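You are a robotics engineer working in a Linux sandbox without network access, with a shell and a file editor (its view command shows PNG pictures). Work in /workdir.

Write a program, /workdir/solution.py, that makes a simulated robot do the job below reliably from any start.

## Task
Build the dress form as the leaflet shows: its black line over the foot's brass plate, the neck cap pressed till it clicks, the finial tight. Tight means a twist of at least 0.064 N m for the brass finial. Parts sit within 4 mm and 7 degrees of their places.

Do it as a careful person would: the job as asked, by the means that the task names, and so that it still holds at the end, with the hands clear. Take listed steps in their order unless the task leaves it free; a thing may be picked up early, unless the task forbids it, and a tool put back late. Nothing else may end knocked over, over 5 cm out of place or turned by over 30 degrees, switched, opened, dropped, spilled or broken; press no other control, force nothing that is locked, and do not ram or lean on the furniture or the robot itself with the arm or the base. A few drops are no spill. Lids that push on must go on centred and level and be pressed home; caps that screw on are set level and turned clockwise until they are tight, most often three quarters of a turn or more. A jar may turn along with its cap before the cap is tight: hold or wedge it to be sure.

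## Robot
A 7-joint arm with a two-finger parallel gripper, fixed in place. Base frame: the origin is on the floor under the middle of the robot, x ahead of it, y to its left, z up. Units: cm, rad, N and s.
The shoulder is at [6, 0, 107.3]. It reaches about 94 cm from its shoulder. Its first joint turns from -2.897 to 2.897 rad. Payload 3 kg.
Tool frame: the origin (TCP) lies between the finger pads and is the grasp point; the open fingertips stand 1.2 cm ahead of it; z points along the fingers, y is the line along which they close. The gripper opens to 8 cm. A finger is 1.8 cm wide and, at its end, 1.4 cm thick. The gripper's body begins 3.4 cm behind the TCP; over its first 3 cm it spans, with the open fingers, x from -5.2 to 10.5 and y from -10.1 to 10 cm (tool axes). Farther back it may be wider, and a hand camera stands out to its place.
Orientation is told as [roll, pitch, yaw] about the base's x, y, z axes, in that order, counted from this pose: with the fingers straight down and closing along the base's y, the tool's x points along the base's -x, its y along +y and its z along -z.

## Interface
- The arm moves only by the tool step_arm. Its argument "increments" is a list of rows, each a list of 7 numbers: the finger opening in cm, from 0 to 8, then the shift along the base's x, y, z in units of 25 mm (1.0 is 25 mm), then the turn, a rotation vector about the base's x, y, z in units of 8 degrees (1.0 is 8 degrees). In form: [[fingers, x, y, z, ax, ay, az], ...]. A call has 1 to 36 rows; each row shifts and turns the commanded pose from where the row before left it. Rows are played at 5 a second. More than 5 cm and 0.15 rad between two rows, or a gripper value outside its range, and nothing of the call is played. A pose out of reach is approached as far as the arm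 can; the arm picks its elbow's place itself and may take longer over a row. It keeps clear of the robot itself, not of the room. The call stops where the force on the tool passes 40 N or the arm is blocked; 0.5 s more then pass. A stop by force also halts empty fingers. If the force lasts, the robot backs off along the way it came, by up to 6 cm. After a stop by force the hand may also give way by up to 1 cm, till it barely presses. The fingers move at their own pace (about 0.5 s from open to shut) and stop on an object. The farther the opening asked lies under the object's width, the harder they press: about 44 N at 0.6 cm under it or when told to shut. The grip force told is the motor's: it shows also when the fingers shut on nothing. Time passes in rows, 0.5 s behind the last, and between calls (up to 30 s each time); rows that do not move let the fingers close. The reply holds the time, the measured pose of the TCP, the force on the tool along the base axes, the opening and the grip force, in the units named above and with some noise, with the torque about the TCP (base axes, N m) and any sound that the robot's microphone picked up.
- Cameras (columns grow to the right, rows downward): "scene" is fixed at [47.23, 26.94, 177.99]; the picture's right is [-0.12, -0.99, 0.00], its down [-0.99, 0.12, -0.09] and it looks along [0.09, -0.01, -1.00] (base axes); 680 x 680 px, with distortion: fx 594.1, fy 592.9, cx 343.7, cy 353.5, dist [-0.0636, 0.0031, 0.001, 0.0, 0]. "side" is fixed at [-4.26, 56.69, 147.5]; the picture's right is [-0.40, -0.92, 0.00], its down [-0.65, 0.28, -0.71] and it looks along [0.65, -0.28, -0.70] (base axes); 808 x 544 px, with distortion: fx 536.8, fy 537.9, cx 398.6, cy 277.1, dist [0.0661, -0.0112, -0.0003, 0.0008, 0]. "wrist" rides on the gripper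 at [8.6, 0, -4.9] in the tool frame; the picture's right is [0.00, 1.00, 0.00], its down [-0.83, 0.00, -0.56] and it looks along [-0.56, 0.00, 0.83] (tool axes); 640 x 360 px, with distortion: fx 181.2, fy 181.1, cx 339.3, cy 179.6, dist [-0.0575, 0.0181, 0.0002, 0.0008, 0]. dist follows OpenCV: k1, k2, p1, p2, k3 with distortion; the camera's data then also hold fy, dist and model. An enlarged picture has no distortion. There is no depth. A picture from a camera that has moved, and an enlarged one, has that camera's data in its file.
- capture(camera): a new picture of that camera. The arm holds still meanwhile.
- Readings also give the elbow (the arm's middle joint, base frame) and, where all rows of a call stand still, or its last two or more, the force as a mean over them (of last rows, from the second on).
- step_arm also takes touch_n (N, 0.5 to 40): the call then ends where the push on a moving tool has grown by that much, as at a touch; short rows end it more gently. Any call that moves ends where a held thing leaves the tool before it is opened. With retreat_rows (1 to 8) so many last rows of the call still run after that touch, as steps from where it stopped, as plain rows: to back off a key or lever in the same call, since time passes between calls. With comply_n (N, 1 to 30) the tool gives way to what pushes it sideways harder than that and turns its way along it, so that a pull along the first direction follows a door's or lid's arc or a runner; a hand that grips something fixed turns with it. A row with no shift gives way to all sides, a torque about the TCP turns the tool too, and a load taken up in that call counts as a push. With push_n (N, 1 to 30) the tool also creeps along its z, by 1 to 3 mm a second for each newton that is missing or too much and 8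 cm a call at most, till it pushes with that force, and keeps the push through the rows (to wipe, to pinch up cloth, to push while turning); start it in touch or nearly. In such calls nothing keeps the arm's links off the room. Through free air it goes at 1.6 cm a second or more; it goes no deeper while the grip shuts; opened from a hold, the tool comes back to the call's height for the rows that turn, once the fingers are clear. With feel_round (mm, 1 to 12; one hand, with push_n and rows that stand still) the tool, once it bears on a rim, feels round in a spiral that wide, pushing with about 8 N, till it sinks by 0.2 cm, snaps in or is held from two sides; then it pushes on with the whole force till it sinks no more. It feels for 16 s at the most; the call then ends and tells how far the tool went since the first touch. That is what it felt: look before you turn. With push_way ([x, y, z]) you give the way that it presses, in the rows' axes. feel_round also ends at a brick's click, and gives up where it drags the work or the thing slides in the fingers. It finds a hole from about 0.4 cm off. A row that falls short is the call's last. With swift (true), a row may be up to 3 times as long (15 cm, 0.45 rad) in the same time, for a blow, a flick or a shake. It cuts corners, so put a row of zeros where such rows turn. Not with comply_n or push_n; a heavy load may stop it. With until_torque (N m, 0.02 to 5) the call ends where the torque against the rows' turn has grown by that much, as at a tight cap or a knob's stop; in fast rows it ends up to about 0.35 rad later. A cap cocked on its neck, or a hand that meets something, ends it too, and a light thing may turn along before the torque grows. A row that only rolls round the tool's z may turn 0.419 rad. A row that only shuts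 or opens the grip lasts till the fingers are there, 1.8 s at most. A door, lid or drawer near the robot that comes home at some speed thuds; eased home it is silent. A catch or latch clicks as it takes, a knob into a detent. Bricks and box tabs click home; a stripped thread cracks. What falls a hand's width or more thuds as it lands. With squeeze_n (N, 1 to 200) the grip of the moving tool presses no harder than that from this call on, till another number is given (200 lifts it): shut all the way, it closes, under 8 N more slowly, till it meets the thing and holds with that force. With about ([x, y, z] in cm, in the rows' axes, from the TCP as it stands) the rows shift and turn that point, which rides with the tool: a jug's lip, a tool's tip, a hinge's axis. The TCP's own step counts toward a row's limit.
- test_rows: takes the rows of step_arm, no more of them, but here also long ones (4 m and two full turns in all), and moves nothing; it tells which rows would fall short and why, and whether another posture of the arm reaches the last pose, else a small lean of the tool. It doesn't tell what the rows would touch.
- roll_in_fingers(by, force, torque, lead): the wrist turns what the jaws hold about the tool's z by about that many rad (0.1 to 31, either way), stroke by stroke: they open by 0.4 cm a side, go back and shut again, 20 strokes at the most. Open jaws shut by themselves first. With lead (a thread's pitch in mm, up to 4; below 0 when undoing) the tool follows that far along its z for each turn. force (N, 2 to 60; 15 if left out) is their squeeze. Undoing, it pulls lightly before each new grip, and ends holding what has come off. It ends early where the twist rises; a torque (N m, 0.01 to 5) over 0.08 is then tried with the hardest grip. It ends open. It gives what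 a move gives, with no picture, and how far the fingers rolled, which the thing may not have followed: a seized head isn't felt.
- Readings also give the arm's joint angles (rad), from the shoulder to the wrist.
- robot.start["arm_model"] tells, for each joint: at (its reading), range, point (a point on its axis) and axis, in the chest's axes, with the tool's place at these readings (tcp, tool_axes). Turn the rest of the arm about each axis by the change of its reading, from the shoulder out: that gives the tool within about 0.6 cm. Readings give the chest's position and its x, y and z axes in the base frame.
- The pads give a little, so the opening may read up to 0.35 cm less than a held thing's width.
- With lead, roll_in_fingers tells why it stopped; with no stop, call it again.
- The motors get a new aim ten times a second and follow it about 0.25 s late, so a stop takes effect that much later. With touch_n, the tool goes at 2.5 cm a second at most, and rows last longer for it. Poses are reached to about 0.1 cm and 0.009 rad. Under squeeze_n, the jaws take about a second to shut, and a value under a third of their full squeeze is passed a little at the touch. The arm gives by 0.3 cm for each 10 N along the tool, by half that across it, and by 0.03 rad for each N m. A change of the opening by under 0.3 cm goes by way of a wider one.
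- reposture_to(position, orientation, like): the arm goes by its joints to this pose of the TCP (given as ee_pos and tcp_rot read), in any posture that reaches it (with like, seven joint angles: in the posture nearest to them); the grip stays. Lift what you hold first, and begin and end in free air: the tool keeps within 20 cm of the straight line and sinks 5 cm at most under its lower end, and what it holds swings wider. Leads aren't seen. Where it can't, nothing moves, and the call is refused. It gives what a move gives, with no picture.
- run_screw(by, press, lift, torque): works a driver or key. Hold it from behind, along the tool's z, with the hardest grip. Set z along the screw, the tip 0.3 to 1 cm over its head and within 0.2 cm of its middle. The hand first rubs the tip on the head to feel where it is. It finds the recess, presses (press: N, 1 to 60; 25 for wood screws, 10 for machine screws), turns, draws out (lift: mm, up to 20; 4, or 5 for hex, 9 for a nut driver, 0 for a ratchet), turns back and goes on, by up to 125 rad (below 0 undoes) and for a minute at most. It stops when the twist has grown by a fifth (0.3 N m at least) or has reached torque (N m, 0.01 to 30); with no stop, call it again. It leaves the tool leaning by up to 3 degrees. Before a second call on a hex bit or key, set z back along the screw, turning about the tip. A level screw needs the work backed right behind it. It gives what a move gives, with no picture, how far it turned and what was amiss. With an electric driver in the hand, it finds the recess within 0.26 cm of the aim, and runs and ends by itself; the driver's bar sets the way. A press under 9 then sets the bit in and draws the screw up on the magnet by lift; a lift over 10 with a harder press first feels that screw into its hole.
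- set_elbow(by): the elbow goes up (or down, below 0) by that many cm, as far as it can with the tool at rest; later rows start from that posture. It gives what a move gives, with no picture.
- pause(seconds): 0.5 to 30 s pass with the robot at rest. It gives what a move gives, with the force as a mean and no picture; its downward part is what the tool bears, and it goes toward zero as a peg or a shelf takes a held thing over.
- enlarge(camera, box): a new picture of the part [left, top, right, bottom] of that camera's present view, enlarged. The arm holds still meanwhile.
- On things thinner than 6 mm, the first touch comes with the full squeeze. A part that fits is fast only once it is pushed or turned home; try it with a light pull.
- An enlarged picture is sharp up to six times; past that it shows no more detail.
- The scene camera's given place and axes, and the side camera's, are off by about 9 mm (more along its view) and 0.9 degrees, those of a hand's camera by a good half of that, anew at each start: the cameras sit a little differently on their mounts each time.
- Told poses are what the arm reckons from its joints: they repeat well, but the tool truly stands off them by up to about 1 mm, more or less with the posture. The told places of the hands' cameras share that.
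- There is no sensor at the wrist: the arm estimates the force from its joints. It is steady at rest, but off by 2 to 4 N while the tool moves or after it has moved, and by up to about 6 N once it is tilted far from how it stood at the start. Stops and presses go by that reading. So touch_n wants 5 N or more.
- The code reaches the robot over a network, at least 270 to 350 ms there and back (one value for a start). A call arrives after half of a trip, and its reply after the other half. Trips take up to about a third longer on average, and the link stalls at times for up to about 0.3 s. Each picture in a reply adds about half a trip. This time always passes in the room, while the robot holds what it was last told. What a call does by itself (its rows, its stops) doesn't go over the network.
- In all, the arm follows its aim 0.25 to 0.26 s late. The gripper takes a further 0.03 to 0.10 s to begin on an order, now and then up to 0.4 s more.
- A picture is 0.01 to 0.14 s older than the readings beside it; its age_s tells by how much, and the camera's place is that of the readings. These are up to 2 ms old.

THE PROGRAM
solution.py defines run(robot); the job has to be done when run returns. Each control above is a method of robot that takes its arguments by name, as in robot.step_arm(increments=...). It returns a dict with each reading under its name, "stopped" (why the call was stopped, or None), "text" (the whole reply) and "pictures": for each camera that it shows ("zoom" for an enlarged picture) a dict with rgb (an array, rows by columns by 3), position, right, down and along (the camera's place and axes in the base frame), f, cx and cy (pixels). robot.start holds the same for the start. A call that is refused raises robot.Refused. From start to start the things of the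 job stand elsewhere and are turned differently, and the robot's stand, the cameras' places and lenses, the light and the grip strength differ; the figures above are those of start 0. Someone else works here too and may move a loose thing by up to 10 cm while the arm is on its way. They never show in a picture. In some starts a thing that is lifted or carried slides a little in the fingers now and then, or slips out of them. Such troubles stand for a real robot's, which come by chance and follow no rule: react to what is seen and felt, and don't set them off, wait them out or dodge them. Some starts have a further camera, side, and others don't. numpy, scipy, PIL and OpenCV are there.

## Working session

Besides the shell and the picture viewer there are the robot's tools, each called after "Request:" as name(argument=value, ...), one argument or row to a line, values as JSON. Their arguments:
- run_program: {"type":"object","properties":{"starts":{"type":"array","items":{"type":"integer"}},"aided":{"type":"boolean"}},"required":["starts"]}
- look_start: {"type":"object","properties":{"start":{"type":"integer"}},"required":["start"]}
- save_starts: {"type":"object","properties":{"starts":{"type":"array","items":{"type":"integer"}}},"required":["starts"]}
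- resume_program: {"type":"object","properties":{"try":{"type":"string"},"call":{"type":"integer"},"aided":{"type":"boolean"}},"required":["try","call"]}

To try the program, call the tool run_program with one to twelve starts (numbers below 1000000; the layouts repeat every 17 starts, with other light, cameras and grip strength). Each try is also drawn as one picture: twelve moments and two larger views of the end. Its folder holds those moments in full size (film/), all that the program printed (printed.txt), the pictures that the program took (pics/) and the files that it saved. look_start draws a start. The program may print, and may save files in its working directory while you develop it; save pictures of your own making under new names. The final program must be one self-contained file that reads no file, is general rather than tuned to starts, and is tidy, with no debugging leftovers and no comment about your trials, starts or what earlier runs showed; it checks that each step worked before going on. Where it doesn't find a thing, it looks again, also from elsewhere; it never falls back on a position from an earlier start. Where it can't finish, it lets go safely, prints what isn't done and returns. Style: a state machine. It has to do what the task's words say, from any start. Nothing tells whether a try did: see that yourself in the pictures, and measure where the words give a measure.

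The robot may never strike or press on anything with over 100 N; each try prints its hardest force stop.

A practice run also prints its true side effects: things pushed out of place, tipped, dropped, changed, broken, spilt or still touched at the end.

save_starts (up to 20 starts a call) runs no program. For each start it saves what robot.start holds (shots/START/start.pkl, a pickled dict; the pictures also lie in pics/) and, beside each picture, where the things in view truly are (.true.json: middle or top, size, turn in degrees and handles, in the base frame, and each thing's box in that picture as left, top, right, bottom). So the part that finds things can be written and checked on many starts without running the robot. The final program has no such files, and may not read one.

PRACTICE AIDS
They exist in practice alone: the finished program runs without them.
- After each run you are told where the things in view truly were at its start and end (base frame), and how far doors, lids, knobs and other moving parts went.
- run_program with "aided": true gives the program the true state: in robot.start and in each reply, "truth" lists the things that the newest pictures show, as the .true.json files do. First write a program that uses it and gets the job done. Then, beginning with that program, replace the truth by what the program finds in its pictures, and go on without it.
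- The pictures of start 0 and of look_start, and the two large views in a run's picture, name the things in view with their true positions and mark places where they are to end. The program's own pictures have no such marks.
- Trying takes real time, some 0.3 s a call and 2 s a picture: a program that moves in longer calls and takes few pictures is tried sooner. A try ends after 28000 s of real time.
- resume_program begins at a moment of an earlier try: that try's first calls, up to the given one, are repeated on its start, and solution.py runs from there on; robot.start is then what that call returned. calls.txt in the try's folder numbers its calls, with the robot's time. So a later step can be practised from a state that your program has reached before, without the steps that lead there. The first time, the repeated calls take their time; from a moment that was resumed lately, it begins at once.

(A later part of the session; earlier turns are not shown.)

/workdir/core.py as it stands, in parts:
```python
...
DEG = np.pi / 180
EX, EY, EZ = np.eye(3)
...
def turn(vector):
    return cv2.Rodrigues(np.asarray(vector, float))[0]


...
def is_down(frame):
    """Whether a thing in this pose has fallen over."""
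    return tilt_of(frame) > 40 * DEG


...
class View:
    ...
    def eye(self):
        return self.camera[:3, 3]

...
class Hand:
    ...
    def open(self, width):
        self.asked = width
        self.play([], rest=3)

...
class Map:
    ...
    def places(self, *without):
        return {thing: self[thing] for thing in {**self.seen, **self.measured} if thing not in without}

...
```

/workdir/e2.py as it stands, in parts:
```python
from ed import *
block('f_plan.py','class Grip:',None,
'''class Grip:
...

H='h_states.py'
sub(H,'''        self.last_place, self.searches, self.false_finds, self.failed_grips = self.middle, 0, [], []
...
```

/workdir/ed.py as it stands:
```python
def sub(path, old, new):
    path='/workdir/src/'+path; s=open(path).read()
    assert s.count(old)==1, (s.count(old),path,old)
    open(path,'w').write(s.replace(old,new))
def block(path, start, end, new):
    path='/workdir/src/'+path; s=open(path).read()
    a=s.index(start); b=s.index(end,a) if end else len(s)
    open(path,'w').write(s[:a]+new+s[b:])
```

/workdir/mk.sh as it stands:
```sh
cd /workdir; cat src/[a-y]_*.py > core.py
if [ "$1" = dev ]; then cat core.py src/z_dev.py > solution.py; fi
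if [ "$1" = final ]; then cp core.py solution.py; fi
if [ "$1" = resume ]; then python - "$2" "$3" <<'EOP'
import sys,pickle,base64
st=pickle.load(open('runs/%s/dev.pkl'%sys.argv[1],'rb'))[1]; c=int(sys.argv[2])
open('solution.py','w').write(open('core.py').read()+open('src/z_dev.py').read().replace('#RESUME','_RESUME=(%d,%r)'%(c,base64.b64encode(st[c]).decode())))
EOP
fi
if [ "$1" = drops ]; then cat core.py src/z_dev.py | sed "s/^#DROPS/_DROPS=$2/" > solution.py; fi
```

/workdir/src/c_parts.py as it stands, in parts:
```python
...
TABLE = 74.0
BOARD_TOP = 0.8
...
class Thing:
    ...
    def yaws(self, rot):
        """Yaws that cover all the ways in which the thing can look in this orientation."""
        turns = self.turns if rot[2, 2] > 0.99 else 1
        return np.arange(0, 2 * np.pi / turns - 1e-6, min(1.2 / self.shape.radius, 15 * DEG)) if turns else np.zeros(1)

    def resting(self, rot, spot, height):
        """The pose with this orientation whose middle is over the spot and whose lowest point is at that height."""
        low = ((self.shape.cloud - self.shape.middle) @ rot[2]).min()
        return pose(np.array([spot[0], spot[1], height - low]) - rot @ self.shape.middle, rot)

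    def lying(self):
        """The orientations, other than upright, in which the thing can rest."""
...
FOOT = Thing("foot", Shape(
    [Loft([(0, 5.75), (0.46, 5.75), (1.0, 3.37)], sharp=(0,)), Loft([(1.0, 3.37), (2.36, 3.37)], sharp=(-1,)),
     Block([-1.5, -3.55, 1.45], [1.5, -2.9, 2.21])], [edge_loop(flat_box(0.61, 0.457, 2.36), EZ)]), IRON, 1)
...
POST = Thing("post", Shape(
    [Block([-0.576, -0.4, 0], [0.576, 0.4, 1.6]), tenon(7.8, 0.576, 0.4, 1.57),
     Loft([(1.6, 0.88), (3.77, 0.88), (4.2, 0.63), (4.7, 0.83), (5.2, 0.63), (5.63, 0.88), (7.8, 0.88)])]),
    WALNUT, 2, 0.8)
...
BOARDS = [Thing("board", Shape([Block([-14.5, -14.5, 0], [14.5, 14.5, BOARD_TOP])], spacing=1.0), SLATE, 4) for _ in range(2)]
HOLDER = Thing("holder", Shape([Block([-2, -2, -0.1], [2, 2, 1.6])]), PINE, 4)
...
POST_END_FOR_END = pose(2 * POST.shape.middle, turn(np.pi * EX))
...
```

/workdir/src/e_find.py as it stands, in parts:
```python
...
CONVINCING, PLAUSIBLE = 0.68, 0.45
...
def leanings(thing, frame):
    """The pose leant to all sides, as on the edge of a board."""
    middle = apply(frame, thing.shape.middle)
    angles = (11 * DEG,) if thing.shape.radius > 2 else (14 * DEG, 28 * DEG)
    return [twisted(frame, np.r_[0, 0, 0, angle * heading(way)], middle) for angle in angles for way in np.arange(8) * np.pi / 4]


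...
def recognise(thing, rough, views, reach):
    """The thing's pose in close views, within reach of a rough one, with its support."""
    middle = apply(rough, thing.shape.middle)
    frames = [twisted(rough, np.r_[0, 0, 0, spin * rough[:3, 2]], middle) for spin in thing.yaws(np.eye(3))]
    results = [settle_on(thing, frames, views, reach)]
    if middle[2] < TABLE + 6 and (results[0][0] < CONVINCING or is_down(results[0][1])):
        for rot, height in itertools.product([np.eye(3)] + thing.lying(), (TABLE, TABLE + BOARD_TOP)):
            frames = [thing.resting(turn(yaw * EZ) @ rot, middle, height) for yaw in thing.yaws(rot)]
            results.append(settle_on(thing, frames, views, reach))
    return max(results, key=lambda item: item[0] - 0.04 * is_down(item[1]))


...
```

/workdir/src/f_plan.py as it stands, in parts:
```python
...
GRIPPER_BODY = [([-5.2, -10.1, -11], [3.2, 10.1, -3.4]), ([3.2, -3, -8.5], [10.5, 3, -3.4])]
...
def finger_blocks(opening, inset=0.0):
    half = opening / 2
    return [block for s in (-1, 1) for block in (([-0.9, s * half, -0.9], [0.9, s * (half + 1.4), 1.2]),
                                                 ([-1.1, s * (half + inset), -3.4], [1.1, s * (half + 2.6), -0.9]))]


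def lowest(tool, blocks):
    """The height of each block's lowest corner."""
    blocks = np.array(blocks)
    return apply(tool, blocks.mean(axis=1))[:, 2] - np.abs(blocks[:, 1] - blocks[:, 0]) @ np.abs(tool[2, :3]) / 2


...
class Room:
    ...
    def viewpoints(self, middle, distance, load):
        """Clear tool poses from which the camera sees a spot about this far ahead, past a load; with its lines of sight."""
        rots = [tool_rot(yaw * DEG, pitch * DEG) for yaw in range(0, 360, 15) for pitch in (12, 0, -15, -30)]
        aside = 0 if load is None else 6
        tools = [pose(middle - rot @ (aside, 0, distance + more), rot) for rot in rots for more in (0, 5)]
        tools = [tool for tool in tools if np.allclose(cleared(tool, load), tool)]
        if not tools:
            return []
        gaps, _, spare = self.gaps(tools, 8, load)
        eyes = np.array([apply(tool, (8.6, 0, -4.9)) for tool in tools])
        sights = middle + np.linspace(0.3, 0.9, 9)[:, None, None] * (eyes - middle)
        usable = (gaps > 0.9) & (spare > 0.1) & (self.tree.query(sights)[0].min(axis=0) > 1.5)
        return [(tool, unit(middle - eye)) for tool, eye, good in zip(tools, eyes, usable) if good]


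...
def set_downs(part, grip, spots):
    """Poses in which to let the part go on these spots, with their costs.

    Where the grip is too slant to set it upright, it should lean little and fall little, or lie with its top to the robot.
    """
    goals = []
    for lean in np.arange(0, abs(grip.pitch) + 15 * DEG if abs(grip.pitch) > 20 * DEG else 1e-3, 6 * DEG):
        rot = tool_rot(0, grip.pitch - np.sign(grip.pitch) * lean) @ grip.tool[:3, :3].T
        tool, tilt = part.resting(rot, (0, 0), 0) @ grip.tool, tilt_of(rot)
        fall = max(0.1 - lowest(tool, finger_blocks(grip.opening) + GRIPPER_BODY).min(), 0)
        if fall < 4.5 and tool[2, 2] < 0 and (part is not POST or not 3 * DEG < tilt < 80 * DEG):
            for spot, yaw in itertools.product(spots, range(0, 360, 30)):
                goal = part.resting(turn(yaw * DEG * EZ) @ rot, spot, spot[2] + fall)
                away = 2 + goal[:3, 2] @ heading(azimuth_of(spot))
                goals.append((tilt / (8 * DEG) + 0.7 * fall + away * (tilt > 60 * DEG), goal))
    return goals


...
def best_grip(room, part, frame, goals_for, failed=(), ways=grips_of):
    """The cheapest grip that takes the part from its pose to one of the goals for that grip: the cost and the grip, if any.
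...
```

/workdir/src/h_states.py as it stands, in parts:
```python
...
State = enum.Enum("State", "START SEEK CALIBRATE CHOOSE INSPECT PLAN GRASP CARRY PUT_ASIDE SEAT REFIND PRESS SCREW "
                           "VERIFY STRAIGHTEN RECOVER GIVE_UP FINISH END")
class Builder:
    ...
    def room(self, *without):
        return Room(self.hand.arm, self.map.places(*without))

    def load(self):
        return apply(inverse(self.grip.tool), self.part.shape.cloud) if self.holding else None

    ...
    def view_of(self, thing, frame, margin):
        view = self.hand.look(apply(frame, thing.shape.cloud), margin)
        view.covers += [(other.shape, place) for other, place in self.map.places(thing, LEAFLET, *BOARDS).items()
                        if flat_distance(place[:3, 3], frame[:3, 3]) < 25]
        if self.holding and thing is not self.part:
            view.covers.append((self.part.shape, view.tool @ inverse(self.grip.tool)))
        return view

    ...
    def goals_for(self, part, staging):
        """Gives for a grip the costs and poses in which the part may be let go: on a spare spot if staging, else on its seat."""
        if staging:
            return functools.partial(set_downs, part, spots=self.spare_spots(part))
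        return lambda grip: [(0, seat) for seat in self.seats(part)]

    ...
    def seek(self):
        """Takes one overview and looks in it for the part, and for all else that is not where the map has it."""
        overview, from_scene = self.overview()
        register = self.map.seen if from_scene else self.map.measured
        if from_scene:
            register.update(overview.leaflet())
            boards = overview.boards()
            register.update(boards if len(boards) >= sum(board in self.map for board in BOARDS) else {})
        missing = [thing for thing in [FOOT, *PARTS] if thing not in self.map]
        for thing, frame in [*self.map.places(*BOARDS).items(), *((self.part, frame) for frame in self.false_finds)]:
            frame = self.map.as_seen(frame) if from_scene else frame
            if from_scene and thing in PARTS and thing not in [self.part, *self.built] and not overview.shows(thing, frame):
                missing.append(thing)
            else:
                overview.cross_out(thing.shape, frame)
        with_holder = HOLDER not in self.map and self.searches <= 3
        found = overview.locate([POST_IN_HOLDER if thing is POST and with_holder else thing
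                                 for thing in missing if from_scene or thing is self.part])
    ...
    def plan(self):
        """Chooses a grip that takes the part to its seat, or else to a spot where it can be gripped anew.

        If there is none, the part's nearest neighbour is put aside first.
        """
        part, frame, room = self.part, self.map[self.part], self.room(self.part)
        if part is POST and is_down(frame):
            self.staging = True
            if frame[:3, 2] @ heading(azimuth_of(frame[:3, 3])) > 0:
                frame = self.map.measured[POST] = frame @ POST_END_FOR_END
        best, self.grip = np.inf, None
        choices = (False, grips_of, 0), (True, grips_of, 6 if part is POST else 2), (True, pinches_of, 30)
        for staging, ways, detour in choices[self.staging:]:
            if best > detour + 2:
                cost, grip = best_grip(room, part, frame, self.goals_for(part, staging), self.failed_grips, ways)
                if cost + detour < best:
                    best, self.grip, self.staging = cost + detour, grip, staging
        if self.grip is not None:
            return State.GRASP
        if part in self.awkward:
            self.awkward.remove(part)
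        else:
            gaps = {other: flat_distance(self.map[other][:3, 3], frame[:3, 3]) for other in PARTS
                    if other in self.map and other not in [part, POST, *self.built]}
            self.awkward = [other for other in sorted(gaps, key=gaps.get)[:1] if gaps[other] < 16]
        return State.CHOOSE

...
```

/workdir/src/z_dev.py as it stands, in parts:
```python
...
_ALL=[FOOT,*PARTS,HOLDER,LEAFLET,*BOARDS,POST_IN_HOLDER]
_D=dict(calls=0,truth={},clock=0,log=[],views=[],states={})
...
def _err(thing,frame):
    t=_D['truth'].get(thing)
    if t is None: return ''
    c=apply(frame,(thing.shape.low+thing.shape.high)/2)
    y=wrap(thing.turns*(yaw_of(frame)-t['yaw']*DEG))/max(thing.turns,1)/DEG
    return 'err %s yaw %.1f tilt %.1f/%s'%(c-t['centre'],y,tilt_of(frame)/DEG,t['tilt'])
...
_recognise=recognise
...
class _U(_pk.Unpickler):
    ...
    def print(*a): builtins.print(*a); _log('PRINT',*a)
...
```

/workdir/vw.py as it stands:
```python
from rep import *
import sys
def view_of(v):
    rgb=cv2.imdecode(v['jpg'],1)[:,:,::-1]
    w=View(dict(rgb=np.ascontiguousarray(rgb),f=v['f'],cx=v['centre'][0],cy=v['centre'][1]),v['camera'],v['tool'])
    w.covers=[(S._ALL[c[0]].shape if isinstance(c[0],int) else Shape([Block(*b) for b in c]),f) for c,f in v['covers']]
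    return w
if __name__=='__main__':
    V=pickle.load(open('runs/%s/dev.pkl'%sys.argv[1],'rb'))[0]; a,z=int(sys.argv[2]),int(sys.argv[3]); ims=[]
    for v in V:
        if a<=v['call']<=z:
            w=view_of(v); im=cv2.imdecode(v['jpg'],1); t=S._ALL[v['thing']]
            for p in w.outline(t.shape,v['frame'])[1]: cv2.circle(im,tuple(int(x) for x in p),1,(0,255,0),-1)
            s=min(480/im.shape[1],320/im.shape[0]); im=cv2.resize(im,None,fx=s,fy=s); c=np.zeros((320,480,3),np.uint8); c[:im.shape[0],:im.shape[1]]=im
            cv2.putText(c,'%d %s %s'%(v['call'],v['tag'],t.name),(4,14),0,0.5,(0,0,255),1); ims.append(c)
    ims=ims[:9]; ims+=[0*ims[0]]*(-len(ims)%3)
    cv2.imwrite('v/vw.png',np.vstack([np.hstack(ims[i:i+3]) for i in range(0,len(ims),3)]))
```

```bash
cd /workdir && cat > e1.py <<'EOF'
from ed import *
sub('f_plan.py',"""        fall = max(0.1 - lowest(tool, finger_blocks(grip.opening) + GRIPPER_BODY).min(), 0)
""","""        fall = max(0.1 - lowest(tool, finger_blocks(grip.opening)).min(), 0.4 - lowest(tool, GRIPPER_BODY).min(), 0)
""")
sub('e_find.py',"""    angles = (11 * DEG,) if thing.shape.radius > 2 else (14 * DEG, 28 * DEG)
""","""    angles = np.array((10, 21) if thing.shape.radius > 2 else (14, 28)) * DEG
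""")
sub('e_find.py',"""    if middle[2] < TABLE + 6 and (results[0][0] < CONVINCING or is_down(results[0][1])):
        for rot, height in itertools.product([np.eye(3)] + thing.lying(), (TABLE, TABLE + BOARD_TOP)):
            frames = [thing.resting(turn(yaw * EZ) @ rot, middle, height) for yaw in thing.yaws(rot)]
""","""    if middle[2] < TABLE + 8 and (results[0][0] < CONVINCING or is_down(results[0][1])):
        rests = itertools.product([np.eye(3)] + thing.lying(), (0, BOARD_TOP))
        for rot, height in [*rests, (np.eye(3), BOARD_TOP + HOLDER.shape.high[2])]:
            frames = [thing.resting(turn(yaw * EZ) @ rot, middle, TABLE + height) for yaw in thing.yaws(rot)]
""")
sub('c_parts.py',"""            return []
        count = np.arange(600) + 0.5
""","""            return []
        if self is POST:
            return [turn(tilt * DEG * EX) @ turn(roll * DEG * EZ) for tilt in (90, 65, 45) for roll in (0, 90)]
        count = np.arange(600) + 0.5
""")
sub('h_states.py',"""[*self.map.places(*BOARDS).items(), *((self.part""","""[*self.map.places(FOOT, HOLDER, *BOARDS).items(), *((self.part""")
block('h_states.py',"""        part, frame, room = self.part, self.map[self.part], self.room(self.part)
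        if part is POST and is_down(frame):""","""        if self.grip is not None:
            return State.GRASP""","""        part, frames, room = self.part, [self.map[self.part]], self.room(self.part)
        if part is POST and is_down(frames[0]):
            self.staging = True
            frames.append(frames[0] @ POST_END_FOR_END)
        best, self.grip = np.inf, None
        choices = (False, grips_of, 0), (True, grips_of, 6 if part is POST else 2), (True, pinches_of, 30)
        for (staging, ways, detour), frame in itertools.product(choices[self.staging:], frames):
            if best > detour + 2:
                cost, grip = best_grip(room, part, frame, self.goals_for(part, staging), self.failed_grips, ways)
                if cost + detour < best:
                    best, self.grip, self.staging, self.map.measured[part] = cost + detour, grip, staging, frame
""")
EOF
python e1.py && sh mk.sh dev && cat > t30.py <<'EOF'
from vw import *
import time
for run,calls in (('025_start173',(292,300)),('025_start180',(331,340)),('025_start172',(147,200))):
    V=pickle.load(open('runs/%s/dev.pkl'%run,'rb'))[0]
    vs=[v for v in V if v['tag']=='rec' and calls[0]<=v['call']<=calls[1]]
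    for k in range(0,len(vs)-1,2):
        t=S._ALL[vs[k]['thing']]; tr=vs[k]['truth']; S._D['truth'][t]=tr
        rough=t.resting(np.eye(3),np.array(tr['centre'])+[0.5,-0.3,0],TABLE+0.4)
        views=[]
        for v in vs[k:k+2]:
            views.append(view_of(v)); t0=time.time()
            s,f=S._recognise(t,rough,views[::-1],2.5); print(run,v['call'],t.name,'%.2f'%s,S._err(t,f),'%.1f s'%(time.time()-t0))
            if s>PLAUSIBLE: rough=f
EOF
python t30.py
```

```text
025_start172 147 post 0.82 err [-0.14  0.07  0.12] yaw -4.0 tilt 49.6/50 4.0 s
025_start172 158 post 0.75 err [ 0.08  0.09 -0.03] yaw -0.3 tilt 50.4/50 6.1 s
025_start172 161 post 0.75 err [-0.1   0.19  0.23] yaw -6.7 tilt 59.1/50 4.0 s
025_start172 188 post 0.70 err [ 0.09  0.   -0.1 ] yaw 3.1 tilt 51.7/50 5.1 s
```

```bash
cd /workdir && python - <<'EOF'
import pickle
for run in ('025_start173','025_start180'):
    V=pickle.load(open('runs/%s/dev.pkl'%run,'rb'))[0]
    print([(v['call'],v['thing']) for v in V if v['tag']=='rec' and v['thing']==5])
EOF
sed -i 's/(292,300)/(292,312)/; s/(331,340)/(331,352)/' t30.py; python t30.py | head -4
```

```text
[(253, 5), (255, 5), (299, 5), (302, 5), (313, 5), (315, 5), (337, 5), (339, 5), (363, 5), (383, 5), (399, 5), (402, 5)]
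[(282, 5), (284, 5), (290, 5), (292, 5), (345, 5), (349, 5), (360, 5), (362, 5), (402, 5), (405, 5), (417, 5), (419, 5)]
025_start173 299 waist section 0.59 err [-0.1  -0.02 -0.06] yaw 179.6 tilt 22.3/22 4.3 s
025_start173 302 waist section 0.76 err [-0.1   0.01 -0.05] yaw -1.4 tilt 22.0/22 0.5 s
025_start180 345 waist section 0.83 err [-0.   -0.02 -0.01] yaw -0.3 tilt 0.5/0 4.0 s
025_start180 349 waist section 0.79 err [ 0.07 -0.04 -0.08] yaw -0.0 tilt 0.3/0 0.3 s
```

```bash
cd /workdir && sh mk.sh drops "dict(pin=0.1,pos=0.4,ova=0.25,hip=0.25,wai=0.25,bus=0.25,sho=0.3,nec=0.6,fin=0.6)" && python -c "import solution"
```

```text
(no output)
```

Request:
run_program(
  starts=[172,173,176,180,186,187,188,191,194,196,198,199],
  aided=true,
)

```text
start 172: the program ran to its end; ended at 1567 s after 711 calls; force stops 0; side effects: none; picture: runs/026_start172/film.png
truly, at the start (base frame, cm): dress form foot middle [49.6, 27.8, 75.2], turned 24.0 degrees; pin cushion middle [39.9, 19.6, 74.9], turned -115.0 degrees; turned post middle [36.2, 38.0, 79.6], turned -41.0 degrees; oval plate middle [25.2, 57.0, 76.2], turned -79.0 degrees; hip section middle [85.4, 2.9, 78.1], turned 175.0 degrees; waist section middle [27.7, 24.8, 78.0], turned 5.0 degrees; bust section middle [72.8, -4.6, 77.9], turned 152.0 degrees; shoulder section middle [42.1, 47.5, 78.1], turned -54.0 degrees; neck cap middle [55.8, 16.4, 75.9], turned -118.0 degrees; brass finial middle [66.1, 22.0, 76.2], turned -19.0 degrees; dress form parts board middle [65.7, 6.3, 74.4], turned -50.0 degrees
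truly, at the end (base frame, cm): dress form foot middle [49.6, 27.8, 75.2], turned 24.0 degrees; pin cushion middle [49.8, 27.8, 77.3], turned 77.0 degrees; turned post middle [49.7, 27.8, 79.5], turned 24.0 degrees; oval plate middle [49.7, 27.8, 84.0], turned -156.0 degrees; hip section middle [49.7, 27.9, 86.9], turned 24.0 degrees; waist section middle [49.7, 27.8, 91.6], turned 25.0 degrees; bust section middle [49.8, 27.4, 96.0], turned 25.0 degrees; shoulder section middle [49.8, 27.6, 100.4], turned 24.0 degrees; neck cap middle [53.5, 22.4, 75.0], turned -102.0 degrees; brass finial middle [56.2, 1.1, 76.2], turned -34.0 degrees
post, carry: the arm was stopped: FORCED DROP
post, inspect: it is not where it was thought to be
post, inspect: it is not where it was thought to be
hip section, carry: the arm was stopped: FORCED DROP
waist section, carry: the arm was stopped: FORCED DROP
neck cap, carry: the arm was stopped: FORCED DROP
neck cap, carry: the arm was stopped: stopped in row 17: the held thing left the tool; the commanded pose is now the measured one
Not done: the neck cap, the finial, the black line over the brass plate
real 1961 s, clock 1567, calls 711

start 173: the program ran to its end; ended at 798 s after 349 calls; force stops 0; side effects: none; picture: runs/026_start173/film.png
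truly, at the start (base frame, cm): dress form foot middle [52.2, 20.2, 75.2], turned -42.0 degrees; pin cushion middle [47.7, 39.9, 75.7], turned -115.0 degrees; turned post middle [40.1, 34.4, 79.6], turned -45.0 degrees; oval plate middle [15.7, 42.7, 76.2], turned -56.0 degrees; hip section middle [83.2, -0.1, 78.2], turned 37.0 degrees; waist section middle [29.3, 40.1, 78.1], turned 2.0 degrees; bust section middle [72.0, 8.5, 77.9], turned 40.0 degrees; shoulder section middle [33.3, 59.0, 78.1], turned -95.0 degrees; neck cap middle [56.9, 10.7, 75.6], turned -108.0 degrees; brass finial middle [58.2, -10.7, 75.4], turned 176.0 degrees; dress form parts board middle [34.4, 40.1, 75.2], turned -45.0 degrees
truly, at the end (base frame, cm): dress form foot middle [52.2, 20.2, 75.2], turned -42.0 degrees; pin cushion middle [52.3, 20.2, 77.3], turned -167.0 degrees; turned post middle [52.3, 20.2, 79.5], turned -41.0 degrees; oval plate middle [52.3, 20.2, 84.0], turned 136.0 degrees; hip section middle [52.4, 20.3, 86.9], turned -43.0 degrees; waist section middle [44.3, 24.6, 76.9], turned 48.0 degrees; bust section middle [72.0, 8.5, 77.9], turned 40.0 degrees; shoulder section middle [33.3, 59.0, 78.1], turned -95.0 degrees; neck cap middle [71.5, -10.8, 75.9], turned -33.0 degrees; brass finial middle [58.2, -10.7, 75.4], turned 176.0 degrees
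waist section, carry: the arm was stopped: FORCED DROP
Not done: the waist section, the bust section, the shoulder section, the neck cap, the finial, the black line over the brass plate
real 1082 s, clock 798, calls 349

start 176: the program ran to its end; ended at 3951 s after 1101 calls; force stops 3, the hardest at 59 N; side effects: none; picture: runs/026_start176/film.png
truly, at the start (base frame, cm): dress form foot middle [58.5, 36.3, 75.2], turned 59.0 degrees; pin cushion middle [40.7, 59.7, 75.7], turned 1.0 degrees; turned post middle [43.6, 45.0, 79.6], turned -45.0 degrees; oval plate middle [34.7, 34.0, 76.2], turned 165.0 degrees; hip section middle [58.5, 5.8, 77.8], turned -36.0 degrees; waist section middle [48.5, 52.9, 78.1], turned 56.0 degrees; bust section middle [45.4, 19.8, 77.1], turned 11.0 degrees; shoulder section middle [42.2, 70.6, 77.7], turned -43.0 degrees; neck cap middle [84.8, 4.1, 75.9], turned 155.0 degrees; brass finial middle [74.8, 31.9, 76.2], turned -123.0 degrees; dress form parts board middle [38.0, 50.7, 75.2], turned -45.0 degrees; dress form parts board middle [74.9, 13.6, 74.4], turned -47.0 degrees
truly, at the end (base frame, cm): dress form foot middle [58.5, 36.3, 75.2], turned 59.0 degrees; pin cushion middle [58.5, 36.3, 77.3], turned 91.0 degrees; turned post middle [58.4, 36.3, 79.5], turned -125.0 degrees; oval plate middle [58.4, 36.2, 84.0], turned -129.0 degrees; hip section middle [58.2, 36.4, 86.9], turned 50.0 degrees; waist section middle [58.3, 36.3, 91.6], turned 48.0 degrees; bust section middle [58.6, 35.9, 96.0], turned 46.0 degrees; shoulder section middle [58.4, 36.1, 100.4], turned 44.0 degrees; neck cap middle [58.3, 36.2, 104.2], turned 118.0 degrees; brass finial middle [58.3, 36.2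, 106.2], turned -75.0 degrees; dress form leaflet middle [76.7, 50.5, 87.3], turned -46.0 degrees; dress form parts board middle [37.9, 50.9, 75.2], turned -45.0 degrees
finial, carry: the arm was stopped: stopped in row 7: the held thing left the tool; the commanded pose is now the measured one
post, carry: the arm was stopped: FORCED DROP
shoulder section, carry: the arm was stopped: FORCED DROP
neck cap, carry: the arm was stopped: FORCED DROP
finial, seat: it did not go onto its seat
finial, put_aside: the arm was stopped: stopped in row 10: the force on the tool passed its limit at 59 N (the readings are from after the stop); the commanded pose is now the measured one
neck cap, inspect: it is not where it was thought to be
shoulder section, inspect: it is not where it was thought to be
neck cap, press: the arm was stopped: stopped in row 2: the force on the tool passed its limit at 40 N (the readings are from after the stop); the commanded pose is now the measured one
neck cap, press: the arm was stopped: stopped in row 2: the force on the tool passed its limit at 43 N (the readings are from after the stop); the commanded pose is now the measured one
finial, inspect: it is not where it was thought to be
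finial, inspect: it is not where it was thought to be
finial, inspect: it is not where it was thought to be
real 6037 s, clock 3951, calls 1101

start 180: the program ran to its end; ended at 1628 s after 871 calls; force stops 0; side effects: form cap on the floor; picture: runs/026_start180/film.png
truly, at the start (base frame, cm): dress form foot middle [50.5, 40.8, 75.2], turned -72.0 degrees; pin cushion middle [16.4, 64.5, 75.6], turned 102.0 degrees; turned post middle [33.0, 48.6, 79.6], turned -45.0 degrees; oval plate middle [39.4, 69.3, 75.4], turned 146.0 degrees; hip section middle [79.3, 17.6, 78.2], turned -51.0 degrees; waist section middle [25.1, 40.9, 78.1], turned -96.0 degrees; bust section middle [43.3, 23.8, 77.1], turned -136.0 degrees; shoulder section middle [25.4, 72.0, 78.1], turned 69.0 degrees; neck cap middle [60.8, 0.4, 75.9], turned -91.0 degrees; brass finial middle [63.2, 28.5, 76.2], turned -6.0 degrees; dress form parts board middle [27.4, 54.2, 75.2], turned -45.0 degrees
truly, at the end (base frame, cm): dress form foot middle [50.5, 40.8, 75.2], turned -72.0 degrees; pin cushion middle [50.6, 40.9, 77.3], turned -18.0 degrees; turned post middle [50.5, 40.9, 79.5], turned -72.0 degrees; oval plate middle [50.5, 40.9, 84.0], turned -72.0 degrees; hip section middle [50.8, 41.0, 86.9], turned -72.0 degrees; waist section middle [50.6, 40.9, 91.6], turned -73.0 degrees; bust section middle [50.2, 40.7, 96.0], turned -73.0 degrees; shoulder section middle [50.4, 40.7, 100.4], turned -73.0 degrees; neck cap middle [-82.5, 93.5, 1.0], turned -10.0 degrees; brass finial middle [63.2, 28.5, 76.2], turned -6.0 degrees
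neck cap, carry: the arm was stopped: FORCED DROP
hip section, seat: it did not go onto its seat
waist section, carry: it has left the fingers
neck cap, inspect: it is not where it was thought to be
neck cap, inspect: it is not where it was thought to be
neck cap, inspect: it is not where it was thought to be
neck cap, grasp: it is no longer where it was measured
neck cap, grasp: it is no longer where it was measured
neck cap, carry: the arm was stopped: stopped in row 5: the held thing left the tool; the commanded pose is now the measured one
neck cap, inspect: it is not where it was thought to be
neck cap, inspect: it is not where it was thought to be
neck cap, inspect: it is not where it was thought to be
neck cap, inspect: it is not where it was thought to be
Not done: the neck cap, the finial, the black line over the brass plate
real 2083 s, clock 1628, calls 871

start 186: the program ran to its end; ended at 675 s after 246 calls; force stops 0; side effects: none; picture: runs/026_start186/film.png
truly, at the start (base frame, cm): dress form foot middle [58.4, 26.2, 75.2], turned 73.0 degrees; pin cushion middle [33.1, 39.3, 75.7], turned -164.0 degrees; turned post middle [47.2, 41.5, 79.6], turned -45.0 degrees; oval plate middle [54.7, 40.5, 76.2], turned 53.0 degrees; hip section middle [84.6, 7.9, 78.2], turned -132.0 degrees; waist section middle [33.6, 54.2, 78.1], turned -77.0 degrees; bust section middle [50.5, 14.5, 77.1], turned -63.0 degrees; shoulder section middle [50.0, 61.1, 77.9], turned 13.0 degrees; neck cap middle [75.4, -4.9, 75.9], turned -59.0 degrees; brass finial middle [59.1, -1.3, 75.1], turned -48.0 degrees; dress form parts board middle [78.9, 8.3, 74.4], turned -45.0 degrees
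truly, at the end (base frame, cm): dress form foot middle [58.4, 26.2, 75.2], turned 73.0 degrees; pin cushion middle [58.3, 26.2, 77.3], turned 63.0 degrees; turned post middle [75.3, 26.7, 74.9], turned 135.0 degrees; oval plate middle [54.6, 40.5, 76.2], turned 53.0 degrees; hip section middle [84.6, 7.9, 78.2], turned -132.0 degrees; waist section middle [33.6, 54.2, 78.1], turned -77.0 degrees; bust section middle [50.5, 14.5, 77.1], turned -63.0 degrees; shoulder section middle [50.0, 61.1, 77.9], turned 13.0 degrees; neck cap middle [75.4, -4.9, 75.9], turned -59.0 degrees; brass finial middle [59.1, -1.3, 75.1], turned -48.0 degrees
pin cushion, carry: the arm was stopped: FORCED DROP
post, carry: the arm was stopped: FORCED DROP
Not done: the post, the oval plate, the hip section, the waist section, the bust section, the shoulder section, the neck cap, the finial, the black line over the brass plate
real 1034 s, clock 675, calls 246

start 187: the program ran to its end; ended at 1168 s after 533 calls; force stops 0; side effects: none; picture: runs/026_start187/film.png
truly, at the start (base frame, cm): dress form foot middle [60.0, 36.6, 75.2], turned 71.0 degrees; pin cushion middle [53.7, 52.5, 75.7], turned -72.0 degrees; turned post middle [47.0, 48.9, 79.6], turned -45.0 degrees; oval plate middle [39.0, 61.2, 76.2], turned -147.0 degrees; hip section middle [82.1, 8.5, 78.2], turned -114.0 degrees; waist section middle [27.3, 41.8, 77.3], turned 155.0 degrees; bust section middle [71.5, 25.2, 77.9], turned 110.0 degrees; shoulder section middle [51.1, 68.6, 77.8], turned -102.0 degrees; neck cap middle [58.0, 10.2, 75.1], turned 83.0 degrees; brass finial middle [90.9, 21.5, 76.2], turned -8.0 degrees; dress form parts board middle [41.4, 54.6, 75.2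], turned -45.0 degrees
truly, at the end (base frame, cm): dress form foot middle [60.0, 36.6, 75.2], turned 71.0 degrees; pin cushion middle [59.9, 36.6, 77.3], turned -120.0 degrees; turned post middle [60.0, 36.6, 79.5], turned 73.0 degrees; oval plate middle [60.0, 36.6, 84.0], turned 72.0 degrees; hip section middle [59.8, 36.7, 86.9], turned 71.0 degrees; waist section middle [60.0, 36.7, 91.6], turned 71.0 degrees; bust section middle [60.4, 36.5, 96.0], turned 72.0 degrees; shoulder section middle [60.2, 36.6, 100.4], turned 72.0 degrees; neck cap middle [60.1, 36.7, 104.2], turned 95.0 degrees; brass finial middle [60.1, 36.7, 105.8], turned -87.0 degrees
hip section, carry: the arm was stopped: FORCED DROP
shoulder section, carry: the arm was stopped: FORCED DROP
neck cap, carry: the arm was stopped: FORCED DROP
The dress form is built.
real 1525 s, clock 1168, calls 533

start 188: the program ran to its end; ended at 1211 s after 560 calls; force stops 0; side effects: none; picture: runs/026_start188/film.png
truly, at the start (base frame, cm): dress form foot middle [60.1, 48.0, 75.2], turned -105.0 degrees; pin cushion middle [48.6, 36.5, 74.9], turned -23.0 degrees; turned post middle [43.6, 59.2, 79.6], turned -45.0 degrees; oval plate middle [19.0, 66.8, 76.2], turned 10.0 degrees; hip section middle [87.5, 26.1, 78.2], turned 5.0 degrees; waist section middle [49.0, 64.1, 78.1], turned -134.0 degrees; bust section middle [78.5, 16.2, 77.9], turned 130.0 degrees; shoulder section middle [34.9, 77.0, 78.1], turned -67.0 degrees; neck cap middle [59.2, 16.5, 75.1], turned -81.0 degrees; brass finial middle [76.4, 37.5, 76.2], turned 160.0 degrees; dress form parts board middle [38.0, 64.8, 75.2], turned -45.0 degrees
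truly, at the end (base frame, cm): dress form foot middle [60.1, 48.0, 75.2], turned -105.0 degrees; pin cushion middle [60.1, 48.0, 77.3], turned 154.0 degrees; turned post middle [60.1, 48.0, 79.5], turned 75.0 degrees; oval plate middle [60.1, 48.0, 84.0], turned -108.0 degrees; hip section middle [60.3, 47.9, 86.9], turned -110.0 degrees; waist section middle [60.1, 48.0, 91.6], turned -109.0 degrees; bust section middle [59.7, 48.1, 96.0], turned -106.0 degrees; shoulder section middle [60.0, 48.0, 100.4], turned -105.0 degrees; neck cap middle [60.1, 48.0, 104.0], turned -96.0 degrees; brass finial middle [60.1, 48.0, 105.7], turned -98.0 degrees
finial, carry: the arm was stopped: FORCED DROP
oval plate, carry: the arm was stopped: FORCED DROP
bust section, carry: the arm was stopped: FORCED DROP
The dress form is built.
real 1517 s, clock 1211, calls 560

start 191: the program ran to its end; ended at 736 s after 405 calls; force stops 0; side effects: none; picture: runs/026_start191/film.png
truly, at the start (base frame, cm): dress form foot middle [30.2, 52.9, 75.2], turned -65.0 degrees; pin cushion middle [12.5, 56.5, 75.7], turned 152.0 degrees; turned post middle [11.9, 63.8, 79.6], turned -46.0 degrees; oval plate middle [-5.6, 54.5, 75.4], turned -51.0 degrees; hip section middle [52.4, 28.3, 78.2], turned 60.0 degrees; waist section middle [2.2, 61.2, 78.1], turned 50.0 degrees; bust section middle [47.7, 16.0, 77.9], turned 178.0 degrees; shoulder section middle [15.8, 83.7, 77.8], turned 178.0 degrees; neck cap middle [58.9, 47.1, 75.1], turned -14.0 degrees; brass finial middle [26.0, 38.6, 75.4], turned 167.0 degrees; dress form parts board middle [46.0, 29.8, 74.4], turned -46.0 degrees; dress form leaflet middle [43.6, 69.1, 87.3], turned -45.0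 degrees
truly, at the end (base frame, cm): dress form foot middle [30.2, 52.9, 75.2], turned -65.0 degrees; pin cushion middle [30.2, 53.1, 77.3], turned 104.0 degrees; turned post middle [30.2, 53.0, 79.5], turned -66.0 degrees; oval plate middle [5.3, 57.3, 79.1], turned -58.0 degrees; hip section middle [52.4, 28.3, 78.2], turned 60.0 degrees; waist section middle [2.1, 61.2, 78.1], turned 50.0 degrees; bust section middle [47.7, 16.0, 77.9], turned 178.0 degrees; shoulder section middle [15.8, 83.7, 77.8], turned 178.0 degrees; neck cap middle [58.9, 47.1, 75.1], turned -14.0 degrees; brass finial middle [26.0, 38.6, 75.4], turned 167.0 degrees
oval plate, carry: the arm was stopped: FORCED DROP
oval plate, inspect: it is not where it was thought to be
oval plate, inspect: it is not where it was thought to be
oval plate, inspect: it is not where it was thought to be
oval plate, inspect: it is not where it was thought to be
oval plate, inspect: it is not where it was thought to be
oval plate, inspect: it is not where it was thought to be
Not done: the oval plate, the hip section, the waist section, the bust section, the shoulder section, the neck cap, the finial, the black line over the brass plate
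real 993 s, clock 736, calls 405

start 194: the program ran to its end; ended at 1430 s after 663 calls; force stops 0; side effects: none; picture: runs/026_start194/film.png
truly, at the start (base frame, cm): dress form foot middle [63.1, 30.3, 75.2], turned 158.0 degrees; pin cushion middle [37.5, 24.9, 74.9], turned 14.0 degrees; turned post middle [47.2, 41.5, 79.6], turned -45.0 degrees; oval plate middle [23.8, 49.6, 76.2], turned 28.0 degrees; hip section middle [82.7, 17.9, 78.2], turned -3.0 degrees; waist section middle [55.8, 43.7, 78.1], turned 139.0 degrees; bust section middle [79.0, 1.3, 77.9], turned -70.0 degrees; shoulder section middle [34.4, 41.3, 78.1], turned -168.0 degrees; neck cap middle [56.0, 15.3, 75.1], turned -58.0 degrees; brass finial middle [66.8, 1.8, 76.2], turned -135.0 degrees; dress form parts board middle [41.5, 47.2, 75.2], turned -45.0 degrees
truly, at the end (base frame, cm): dress form foot middle [63.1, 30.3, 75.2], turned 158.0 degrees; pin cushion middle [63.1, 30.2, 77.3], turned -50.0 degrees; turned post middle [63.0, 30.3, 79.5], turned 157.0 degrees; oval plate middle [63.0, 30.3, 84.0], turned 158.0 degrees; hip section middle [63.0, 30.1, 86.9], turned 156.0 degrees; waist section middle [63.0, 30.3, 91.6], turned 154.0 degrees; bust section middle [63.2, 30.7, 96.0], turned 156.0 degrees; shoulder section middle [63.1, 30.5, 100.4], turned 158.0 degrees; neck cap middle [63.1, 30.3, 104.2], turned -82.0 degrees; brass finial middle [63.1, 30.3, 105.8], turned -169.0 degrees
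hip section, carry: the arm was stopped: FORCED DROP
hip section, carry: the arm was stopped: stopped in row 10: the held thing left the tool; the commanded pose is now the measured one
waist section, carry: it does not show rightly in the fingers
waist section, recover: the arm was stopped: stopped in row 1: the held thing left the tool; the commanded pose is now the measured one
bust section, carry: the arm was stopped: stopped in row 13: the held thing left the tool; the commanded pose is now the measured one
neck cap, carry: the arm was stopped: FORCED DROP
finial, carry: the arm was stopped: FORCED DROP
The dress form is built.
real 1731 s, clock 1430, calls 663

start 196: the program ran to its end; ended at 1312 s after 704 calls; force stops 0; side effects: form cap on the floor; picture: runs/026_start196/film.png
truly, at the start (base frame, cm): dress form foot middle [50.8, 26.7, 75.2], turned 55.0 degrees; pin cushion middle [53.0, 50.9, 75.7], turned -59.0 degrees; turned post middle [43.2, 45.3, 79.6], turned -47.0 degrees; oval plate middle [33.9, 51.1, 76.2], turned 121.0 degrees; hip section middle [87.2, 12.3, 78.2], turned 99.0 degrees; waist section middle [29.2, 64.7, 77.9], turned 105.0 degrees; bust section middle [65.6, 21.6, 77.9], turned -46.0 degrees; shoulder section middle [18.8, 50.2, 78.1], turned -80.0 degrees; neck cap middle [64.5, -2.0, 75.7], turned -160.0 degrees; brass finial middle [76.4, -3.2, 76.2], turned -31.0 degrees
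truly, at the end (base frame, cm): dress form foot middle [50.8, 26.7, 75.2], turned 55.0 degrees; pin cushion middle [50.7, 26.6, 77.3], turned -93.0 degrees; turned post middle [50.8, 26.7, 79.5], turned 56.0 degrees; oval plate middle [50.8, 26.7, 84.0], turned 55.0 degrees; hip section middle [50.6, 26.8, 86.9], turned 55.0 degrees; waist section middle [50.7, 26.7, 91.6], turned 56.0 degrees; bust section middle [51.1, 26.5, 96.0], turned 56.0 degrees; shoulder section middle [50.9, 26.6, 100.4], turned 55.0 degrees; neck cap middle [-23.5, 14.0, 1.0], turned 153.0 degrees; brass finial middle [76.4, -3.2, 76.2], turned -31.0 degrees
oval plate, carry: it has left the fingers
waist section, carry: it does not show rightly in the fingers
waist section, recover: the arm was stopped: stopped in row 1: the held thing left the tool; the commanded pose is now the measured one
shoulder section, carry: the arm was stopped: stopped in row 13: the held thing left the tool; the commanded pose is now the measured one
neck cap, carry: the arm was stopped: FORCED DROP
neck cap, carry: the arm was stopped: stopped in row 6: the held thing left the tool; the commanded pose is now the measured one
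neck cap, inspect: it is not where it was thought to be
neck cap, inspect: it is not where it was thought to be
neck cap, inspect: it is not where it was thought to be
neck cap, inspect: it is not where it was thought to be
Not done: the neck cap, the finial, the black line over the brass plate
real 1592 s, clock 1312, calls 704

start 198: the program ran to its end; ended at 1476 s after 710 calls; force stops 0; side effects: none; picture: runs/026_start198/film.png
truly, at the start (base frame, cm): dress form foot middle [57.7, 28.1, 75.2], turned 155.0 degrees; pin cushion middle [44.5, 59.0, 75.7], turned -44.0 degrees; turned post middle [47.2, 41.5, 79.6], turned -45.0 degrees; oval plate middle [27.8, 47.6, 76.2], turned 158.0 degrees; hip section middle [74.8, 19.8, 78.2], turned 99.0 degrees; waist section middle [34.6, 62.2, 77.9], turned -110.0 degrees; bust section middle [45.9, 18.5, 77.1], turned 132.0 degrees; shoulder section middle [51.3, 49.4, 78.1], turned -21.0 degrees; neck cap middle [73.3, 8.6, 75.9], turned 23.0 degrees; brass finial middle [56.3, 8.7, 75.4], turned 31.0 degrees
truly, at the end (base frame, cm): dress form foot middle [57.7, 28.1, 75.2], turned 155.0 degrees; pin cushion middle [57.7, 28.0, 77.3], turned 172.0 degrees; turned post middle [57.7, 28.1, 79.5], turned -25.0 degrees; oval plate middle [57.7, 28.1, 84.0], turned 154.0 degrees; hip section middle [57.6, 27.9, 86.9], turned 152.0 degrees; waist section middle [57.6, 28.0, 91.6], turned 151.0 degrees; bust section middle [57.9, 28.4, 96.0], turned 153.0 degrees; shoulder section middle [57.7, 28.2, 100.4], turned 155.0 degrees; neck cap middle [57.7, 28.1, 104.2], turned 28.0 degrees; brass finial middle [57.7, 28.1, 105.8], turned 66.0 degrees
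pin cushion, carry: the arm was stopped: FORCED DROP
post, carry: the arm was stopped: FORCED DROP
hip section, grasp: it is no longer where it was measured
hip section, inspect: it is not where it was thought to be
hip section, carry: the arm was stopped: FORCED DROP
waist section, carry: the arm was stopped: FORCED DROP
neck cap, carry: the arm was stopped: FORCED DROP
finial, carry: the arm was stopped: FORCED DROP
The dress form is built.
real 1837 s, clock 1476, calls 710

start 199: the program ran to its end; ended at 1096 s after 490 calls; force stops 0; side effects: none; picture: runs/026_start199/film.png
truly, at the start (base frame, cm): dress form foot middle [58.3, 29.3, 75.2], turned -85.0 degrees; pin cushion middle [53.5, 3.8, 75.3], turned -158.0 degrees; turned post middle [43.6, 38.0, 79.6], turned -45.0 degrees; oval plate middle [24.1, 32.6, 75.9], turned 160.0 degrees; hip section middle [82.6, -1.6, 78.2], turned -18.0 degrees; waist section middle [32.0, 38.4, 78.1], turned -50.0 degrees; bust section middle [74.7, 20.3, 77.9], turned 147.0 degrees; shoulder section middle [50.7, 59.8, 77.3], turned -162.0 degrees; neck cap middle [42.2, 19.1, 75.1], turned -64.0 degrees; brass finial middle [50.4, 12.9, 75.4], turned -122.0 degrees; dress form parts board middle [38.0, 43.6, 75.2], turned -45.0 degrees; dress form leaflet middle [77.2, 42.3, 87.3], turned -46.0 degrees; dress form parts board middle [73.8, 5.7, 74.4], turned -51.0 degrees
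truly, at the end (base frame, cm): dress form foot middle [58.3, 29.3, 75.2], turned -85.0 degrees; pin cushion middle [58.3, 29.4, 77.3], turned -152.0 degrees; turned post middle [58.3, 29.3, 79.5], turned -85.0 degrees; oval plate middle [58.3, 29.3, 84.0], turned 94.0 degrees; hip section middle [58.5, 29.3, 86.9], turned -88.0 degrees; waist section middle [58.3, 29.3, 91.6], turned -88.0 degrees; bust section middle [57.9, 29.2, 96.0], turned -86.0 degrees; shoulder section middle [58.2, 29.2, 100.4], turned -86.0 degrees; neck cap middle [58.3, 29.3, 104.2], turned 135.0 degrees; brass finial middle [58.3, 29.3, 105.8], turned 136.0 degrees
waist section, inspect: it is not where it was thought to be
finial, carry: the arm was stopped: FORCED DROP
The dress form is built.
real 1389 s, clock 1096, calls 490
```

```bash
cd /workdir; for s in 173 186; do echo "=== $s"; grep -n -A22 "FORCED DROP" runs/026_start$s/log.txt | tail -24 | cut -c1-190; grep "^==" runs/026_start$s/log.txt | tail -8; done
```

```text
=== 173
136-     #256 step_arm {} [48.01, 27.78, 96.83] F [-0.9, 0.5, -0.7] open 0.0 heard: thud
137:PRINT waist section, carry: the arm was stopped: FORCED DROP
138-== #256 t=484 real 584 RECOVER waist section  j3 -0.21 dq 0.22 
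139-== #258 t=488 real 587 CHOOSE waist section  j3 -0.21 dq 0.21 
140-== #258 t=488 real 587 INSPECT hip section  j3 -0.21 dq 0.21 
141-   recognise hip section 0.83 [0.83] moved [ 0.01 -0.   -0.04] err [-0.07  0.05 -0.1 ] yaw -0.2 tilt 0.3/0 cpu 0.3
142-   rightway 1.21 err [-0.07  0.05 -0.1 ] yaw -0.2 tilt 0.3/0
143-   recognise hip section 0.77 [0.77 0.78] moved [-0.03  0.01  0.04] err [-0.11  0.06 -0.06] yaw 0.5 tilt 0.2/0 cpu 0.5
144-   rightway 2.23 err [-0.11  0.06 -0.06] yaw 0.5 tilt 0.2/0
145-== #266 t=500 real 601 CHOOSE hip section  j3 -0.06 dq 0.06 
146-== #266 t=500 real 601 SEEK waist section  j3 -0.06 dq 0.06 
147-   located waist section [41.09 26.34 77.47] tilt 92 err [-0.73 -0.38  0.46] yaw 7.0 tilt 92.5/92
148-== #279 t=512 real 653 INSPECT waist section  j3 -0.00 dq 0.00 
149-   recognise waist section 0.85 [0.85] moved [ 0.02  0.25 -0.53] err [-0.03  0.04  0.  ] yaw 18.8 tilt 91.3/92 cpu 4.9
150-   rightway 1.93 err [-0.03  0.04  0.  ] yaw 18.8 tilt 91.3/92
151-   recognise waist section 0.86 [0.87 0.84] moved [-0.01  0.01  0.01] err [-0.04  0.05  0.01] yaw 18.9 tilt 91.3/92 cpu 7.2
152-   rightway 3.11 err [-0.04  0.05  0.01] yaw 18.9 tilt 91.3/92
153-== #292 t=563 real 710 PLAN waist section  j3 0.04 dq 0.04 
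154-== #292 t=563 real 712 CHOOSE waist section  j3 0.04 dq 0.04 
155-== #292 t=563 real 712 INSPECT waist section  j3 0.04 dq 0.04 
156-   recognise waist section 0.88 [0.88] moved [ 0.06  0.02 -0.04] err [ 0.01  0.06 -0.01] yaw 17.0 tilt 91.0/92 cpu 4.1
157-   rightway 2.01 err [ 0.01  0.06 -0.01] yaw 17.0 tilt 91.0/92
158-   recognise waist section 0.84 [0.83 0.85] moved [-0.04 -0.03  0.05] err [-0.02  0.04  0.02] yaw 19.0 tilt 91.4/92 cpu 7.1
159-   rightway 3.03 err [-0.02  0.04  0.02] yaw 19.0 tilt 91.4/92
== #344 t=776 real 1061 PLAN waist section  j3 0.15 dq 0.17 
== #344 t=776 real 1061 CHOOSE waist section  j3 0.15 dq 0.17 
== #344 t=776 real 1061 INSPECT waist section  j3 0.15 dq 0.17 
== #348 t=789 real 1077 PLAN waist section  j3 0.18 dq 0.18 
== #348 t=789 real 1078 CHOOSE waist section  j3 0.18 dq 0.18 
== #348 t=789 real 1078 INSPECT waist section  j3 0.18 dq 0.18 
== #348 t=789 real 1078 GIVE_UP waist section  j3 0.18 dq 0.18 
== #348 t=789 real 1078 FINISH waist section  j3 0.18 dq 0.18 
=== 186
72-     #126 step_arm {} [56.93, 33.9, 92.2] F [-1.0, 0.3, -3.4] open 0.0 heard: thud
73:PRINT post, carry: the arm was stopped: FORCED DROP
74-== #126 t=269 real 367 RECOVER post  j3 -0.29 dq 0.30 
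75-== #128 t=272 real 368 CHOOSE post  j3 -0.30 dq 0.30 
76-== #128 t=272 real 368 INSPECT pin cushion  j3 -0.30 dq 0.30 
77-   recognise pin cushion 0.86 [0.86] moved [ 0.   -0.1   0.09] err [ 0.01 -0.08  0.07] yaw 0.0 tilt 1.9/0 cpu 0.2
78-   recognise pin cushion 0.84 [0.85 0.83] moved [ 0.01  0.12 -0.09] err [ 0.01  0.01 -0.01] yaw 0.0 tilt 0.1/0 cpu 0.3
79-== #136 t=284 real 378 CHOOSE pin cushion  j3 -0.06 dq 0.05 
80-== #136 t=284 real 378 SEEK post  j3 -0.06 dq 0.05 
81-   located post [78.64 31.24 75.35] tilt 91 err [0.07 1.19 0.36] yaw -19.1 tilt 91.0/90
82-== #150 t=298 real 425 INSPECT post  j3 -0.10 dq 0.13 
83-   recognise post 0.82 [0.82] moved [-0.04 -0.33 -0.56] err [ 0.07 -0.07 -0.08] yaw -29.5 tilt 89.5/90 cpu 4.5
84-   recognise post 0.77 [0.78 0.75] moved [-6.76 -6.52  0.15] err [-0.04  0.01  0.04] yaw 27.8 tilt 90.1/90 cpu 7.0
85-== #159 t=352 real 470 PLAN post  j3 0.07 dq 0.10 
86-== #159 t=352 real 472 CHOOSE post staging j3 0.07 dq 0.10 
87-== #159 t=352 real 472 INSPECT post  j3 0.07 dq 0.10 
88-   recognise post 0.77 [0.77] moved [ 0.1  -0.   -0.11] err [ 0.04  0.02 -0.06] yaw 34.5 tilt 90.0/90 cpu 4.3
89-   recognise post 0.76 [0.82 0.7 ] moved [6.59 6.6  0.06] err [ 0.02 -0.01 -0.01] yaw -29.8 tilt 89.9/90 cpu 7.6
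90-== #165 t=374 real 505 PLAN post  j3 -0.04 dq 0.03 
91-== #165 t=374 real 510 CHOOSE post staging j3 -0.04 dq 0.03 
92-== #165 t=374 real 510 INSPECT post  j3 -0.04 dq 0.03 
93-   recognise post 0.81 [0.81] moved [-6.63 -6.65 -0.05] err [-0.01 -0.01 -0.  ] yaw 31.2 tilt 89.4/90 cpu 5.7
94-   recognise post 0.80 [0.78 0.82] moved [-0.03  0.03  0.07] err [-0.01 -0.01  0.01] yaw 35.4 tilt 90.1/90 cpu 7.8
95-== #171 t=398 real 565 PLAN post  j3 0.07 dq 0.09 
== #239 t=647 real 1005 PLAN post  j3 -0.02 dq 0.01 
== #239 t=647 real 1006 CHOOSE post staging j3 -0.02 dq 0.01 
== #239 t=647 real 1006 INSPECT post  j3 -0.02 dq 0.01 
== #245 t=665 real 1027 PLAN post  j3 0.07 dq 0.09 
== #245 t=665 real 1029 CHOOSE post staging j3 0.07 dq 0.09 
== #245 t=665 real 1029 INSPECT post  j3 0.07 dq 0.09 
== #245 t=665 real 1029 GIVE_UP post  j3 0.07 dq 0.09 
== #245 t=665 real 1029 FINISH post  j3 0.07 dq 0.09 
```

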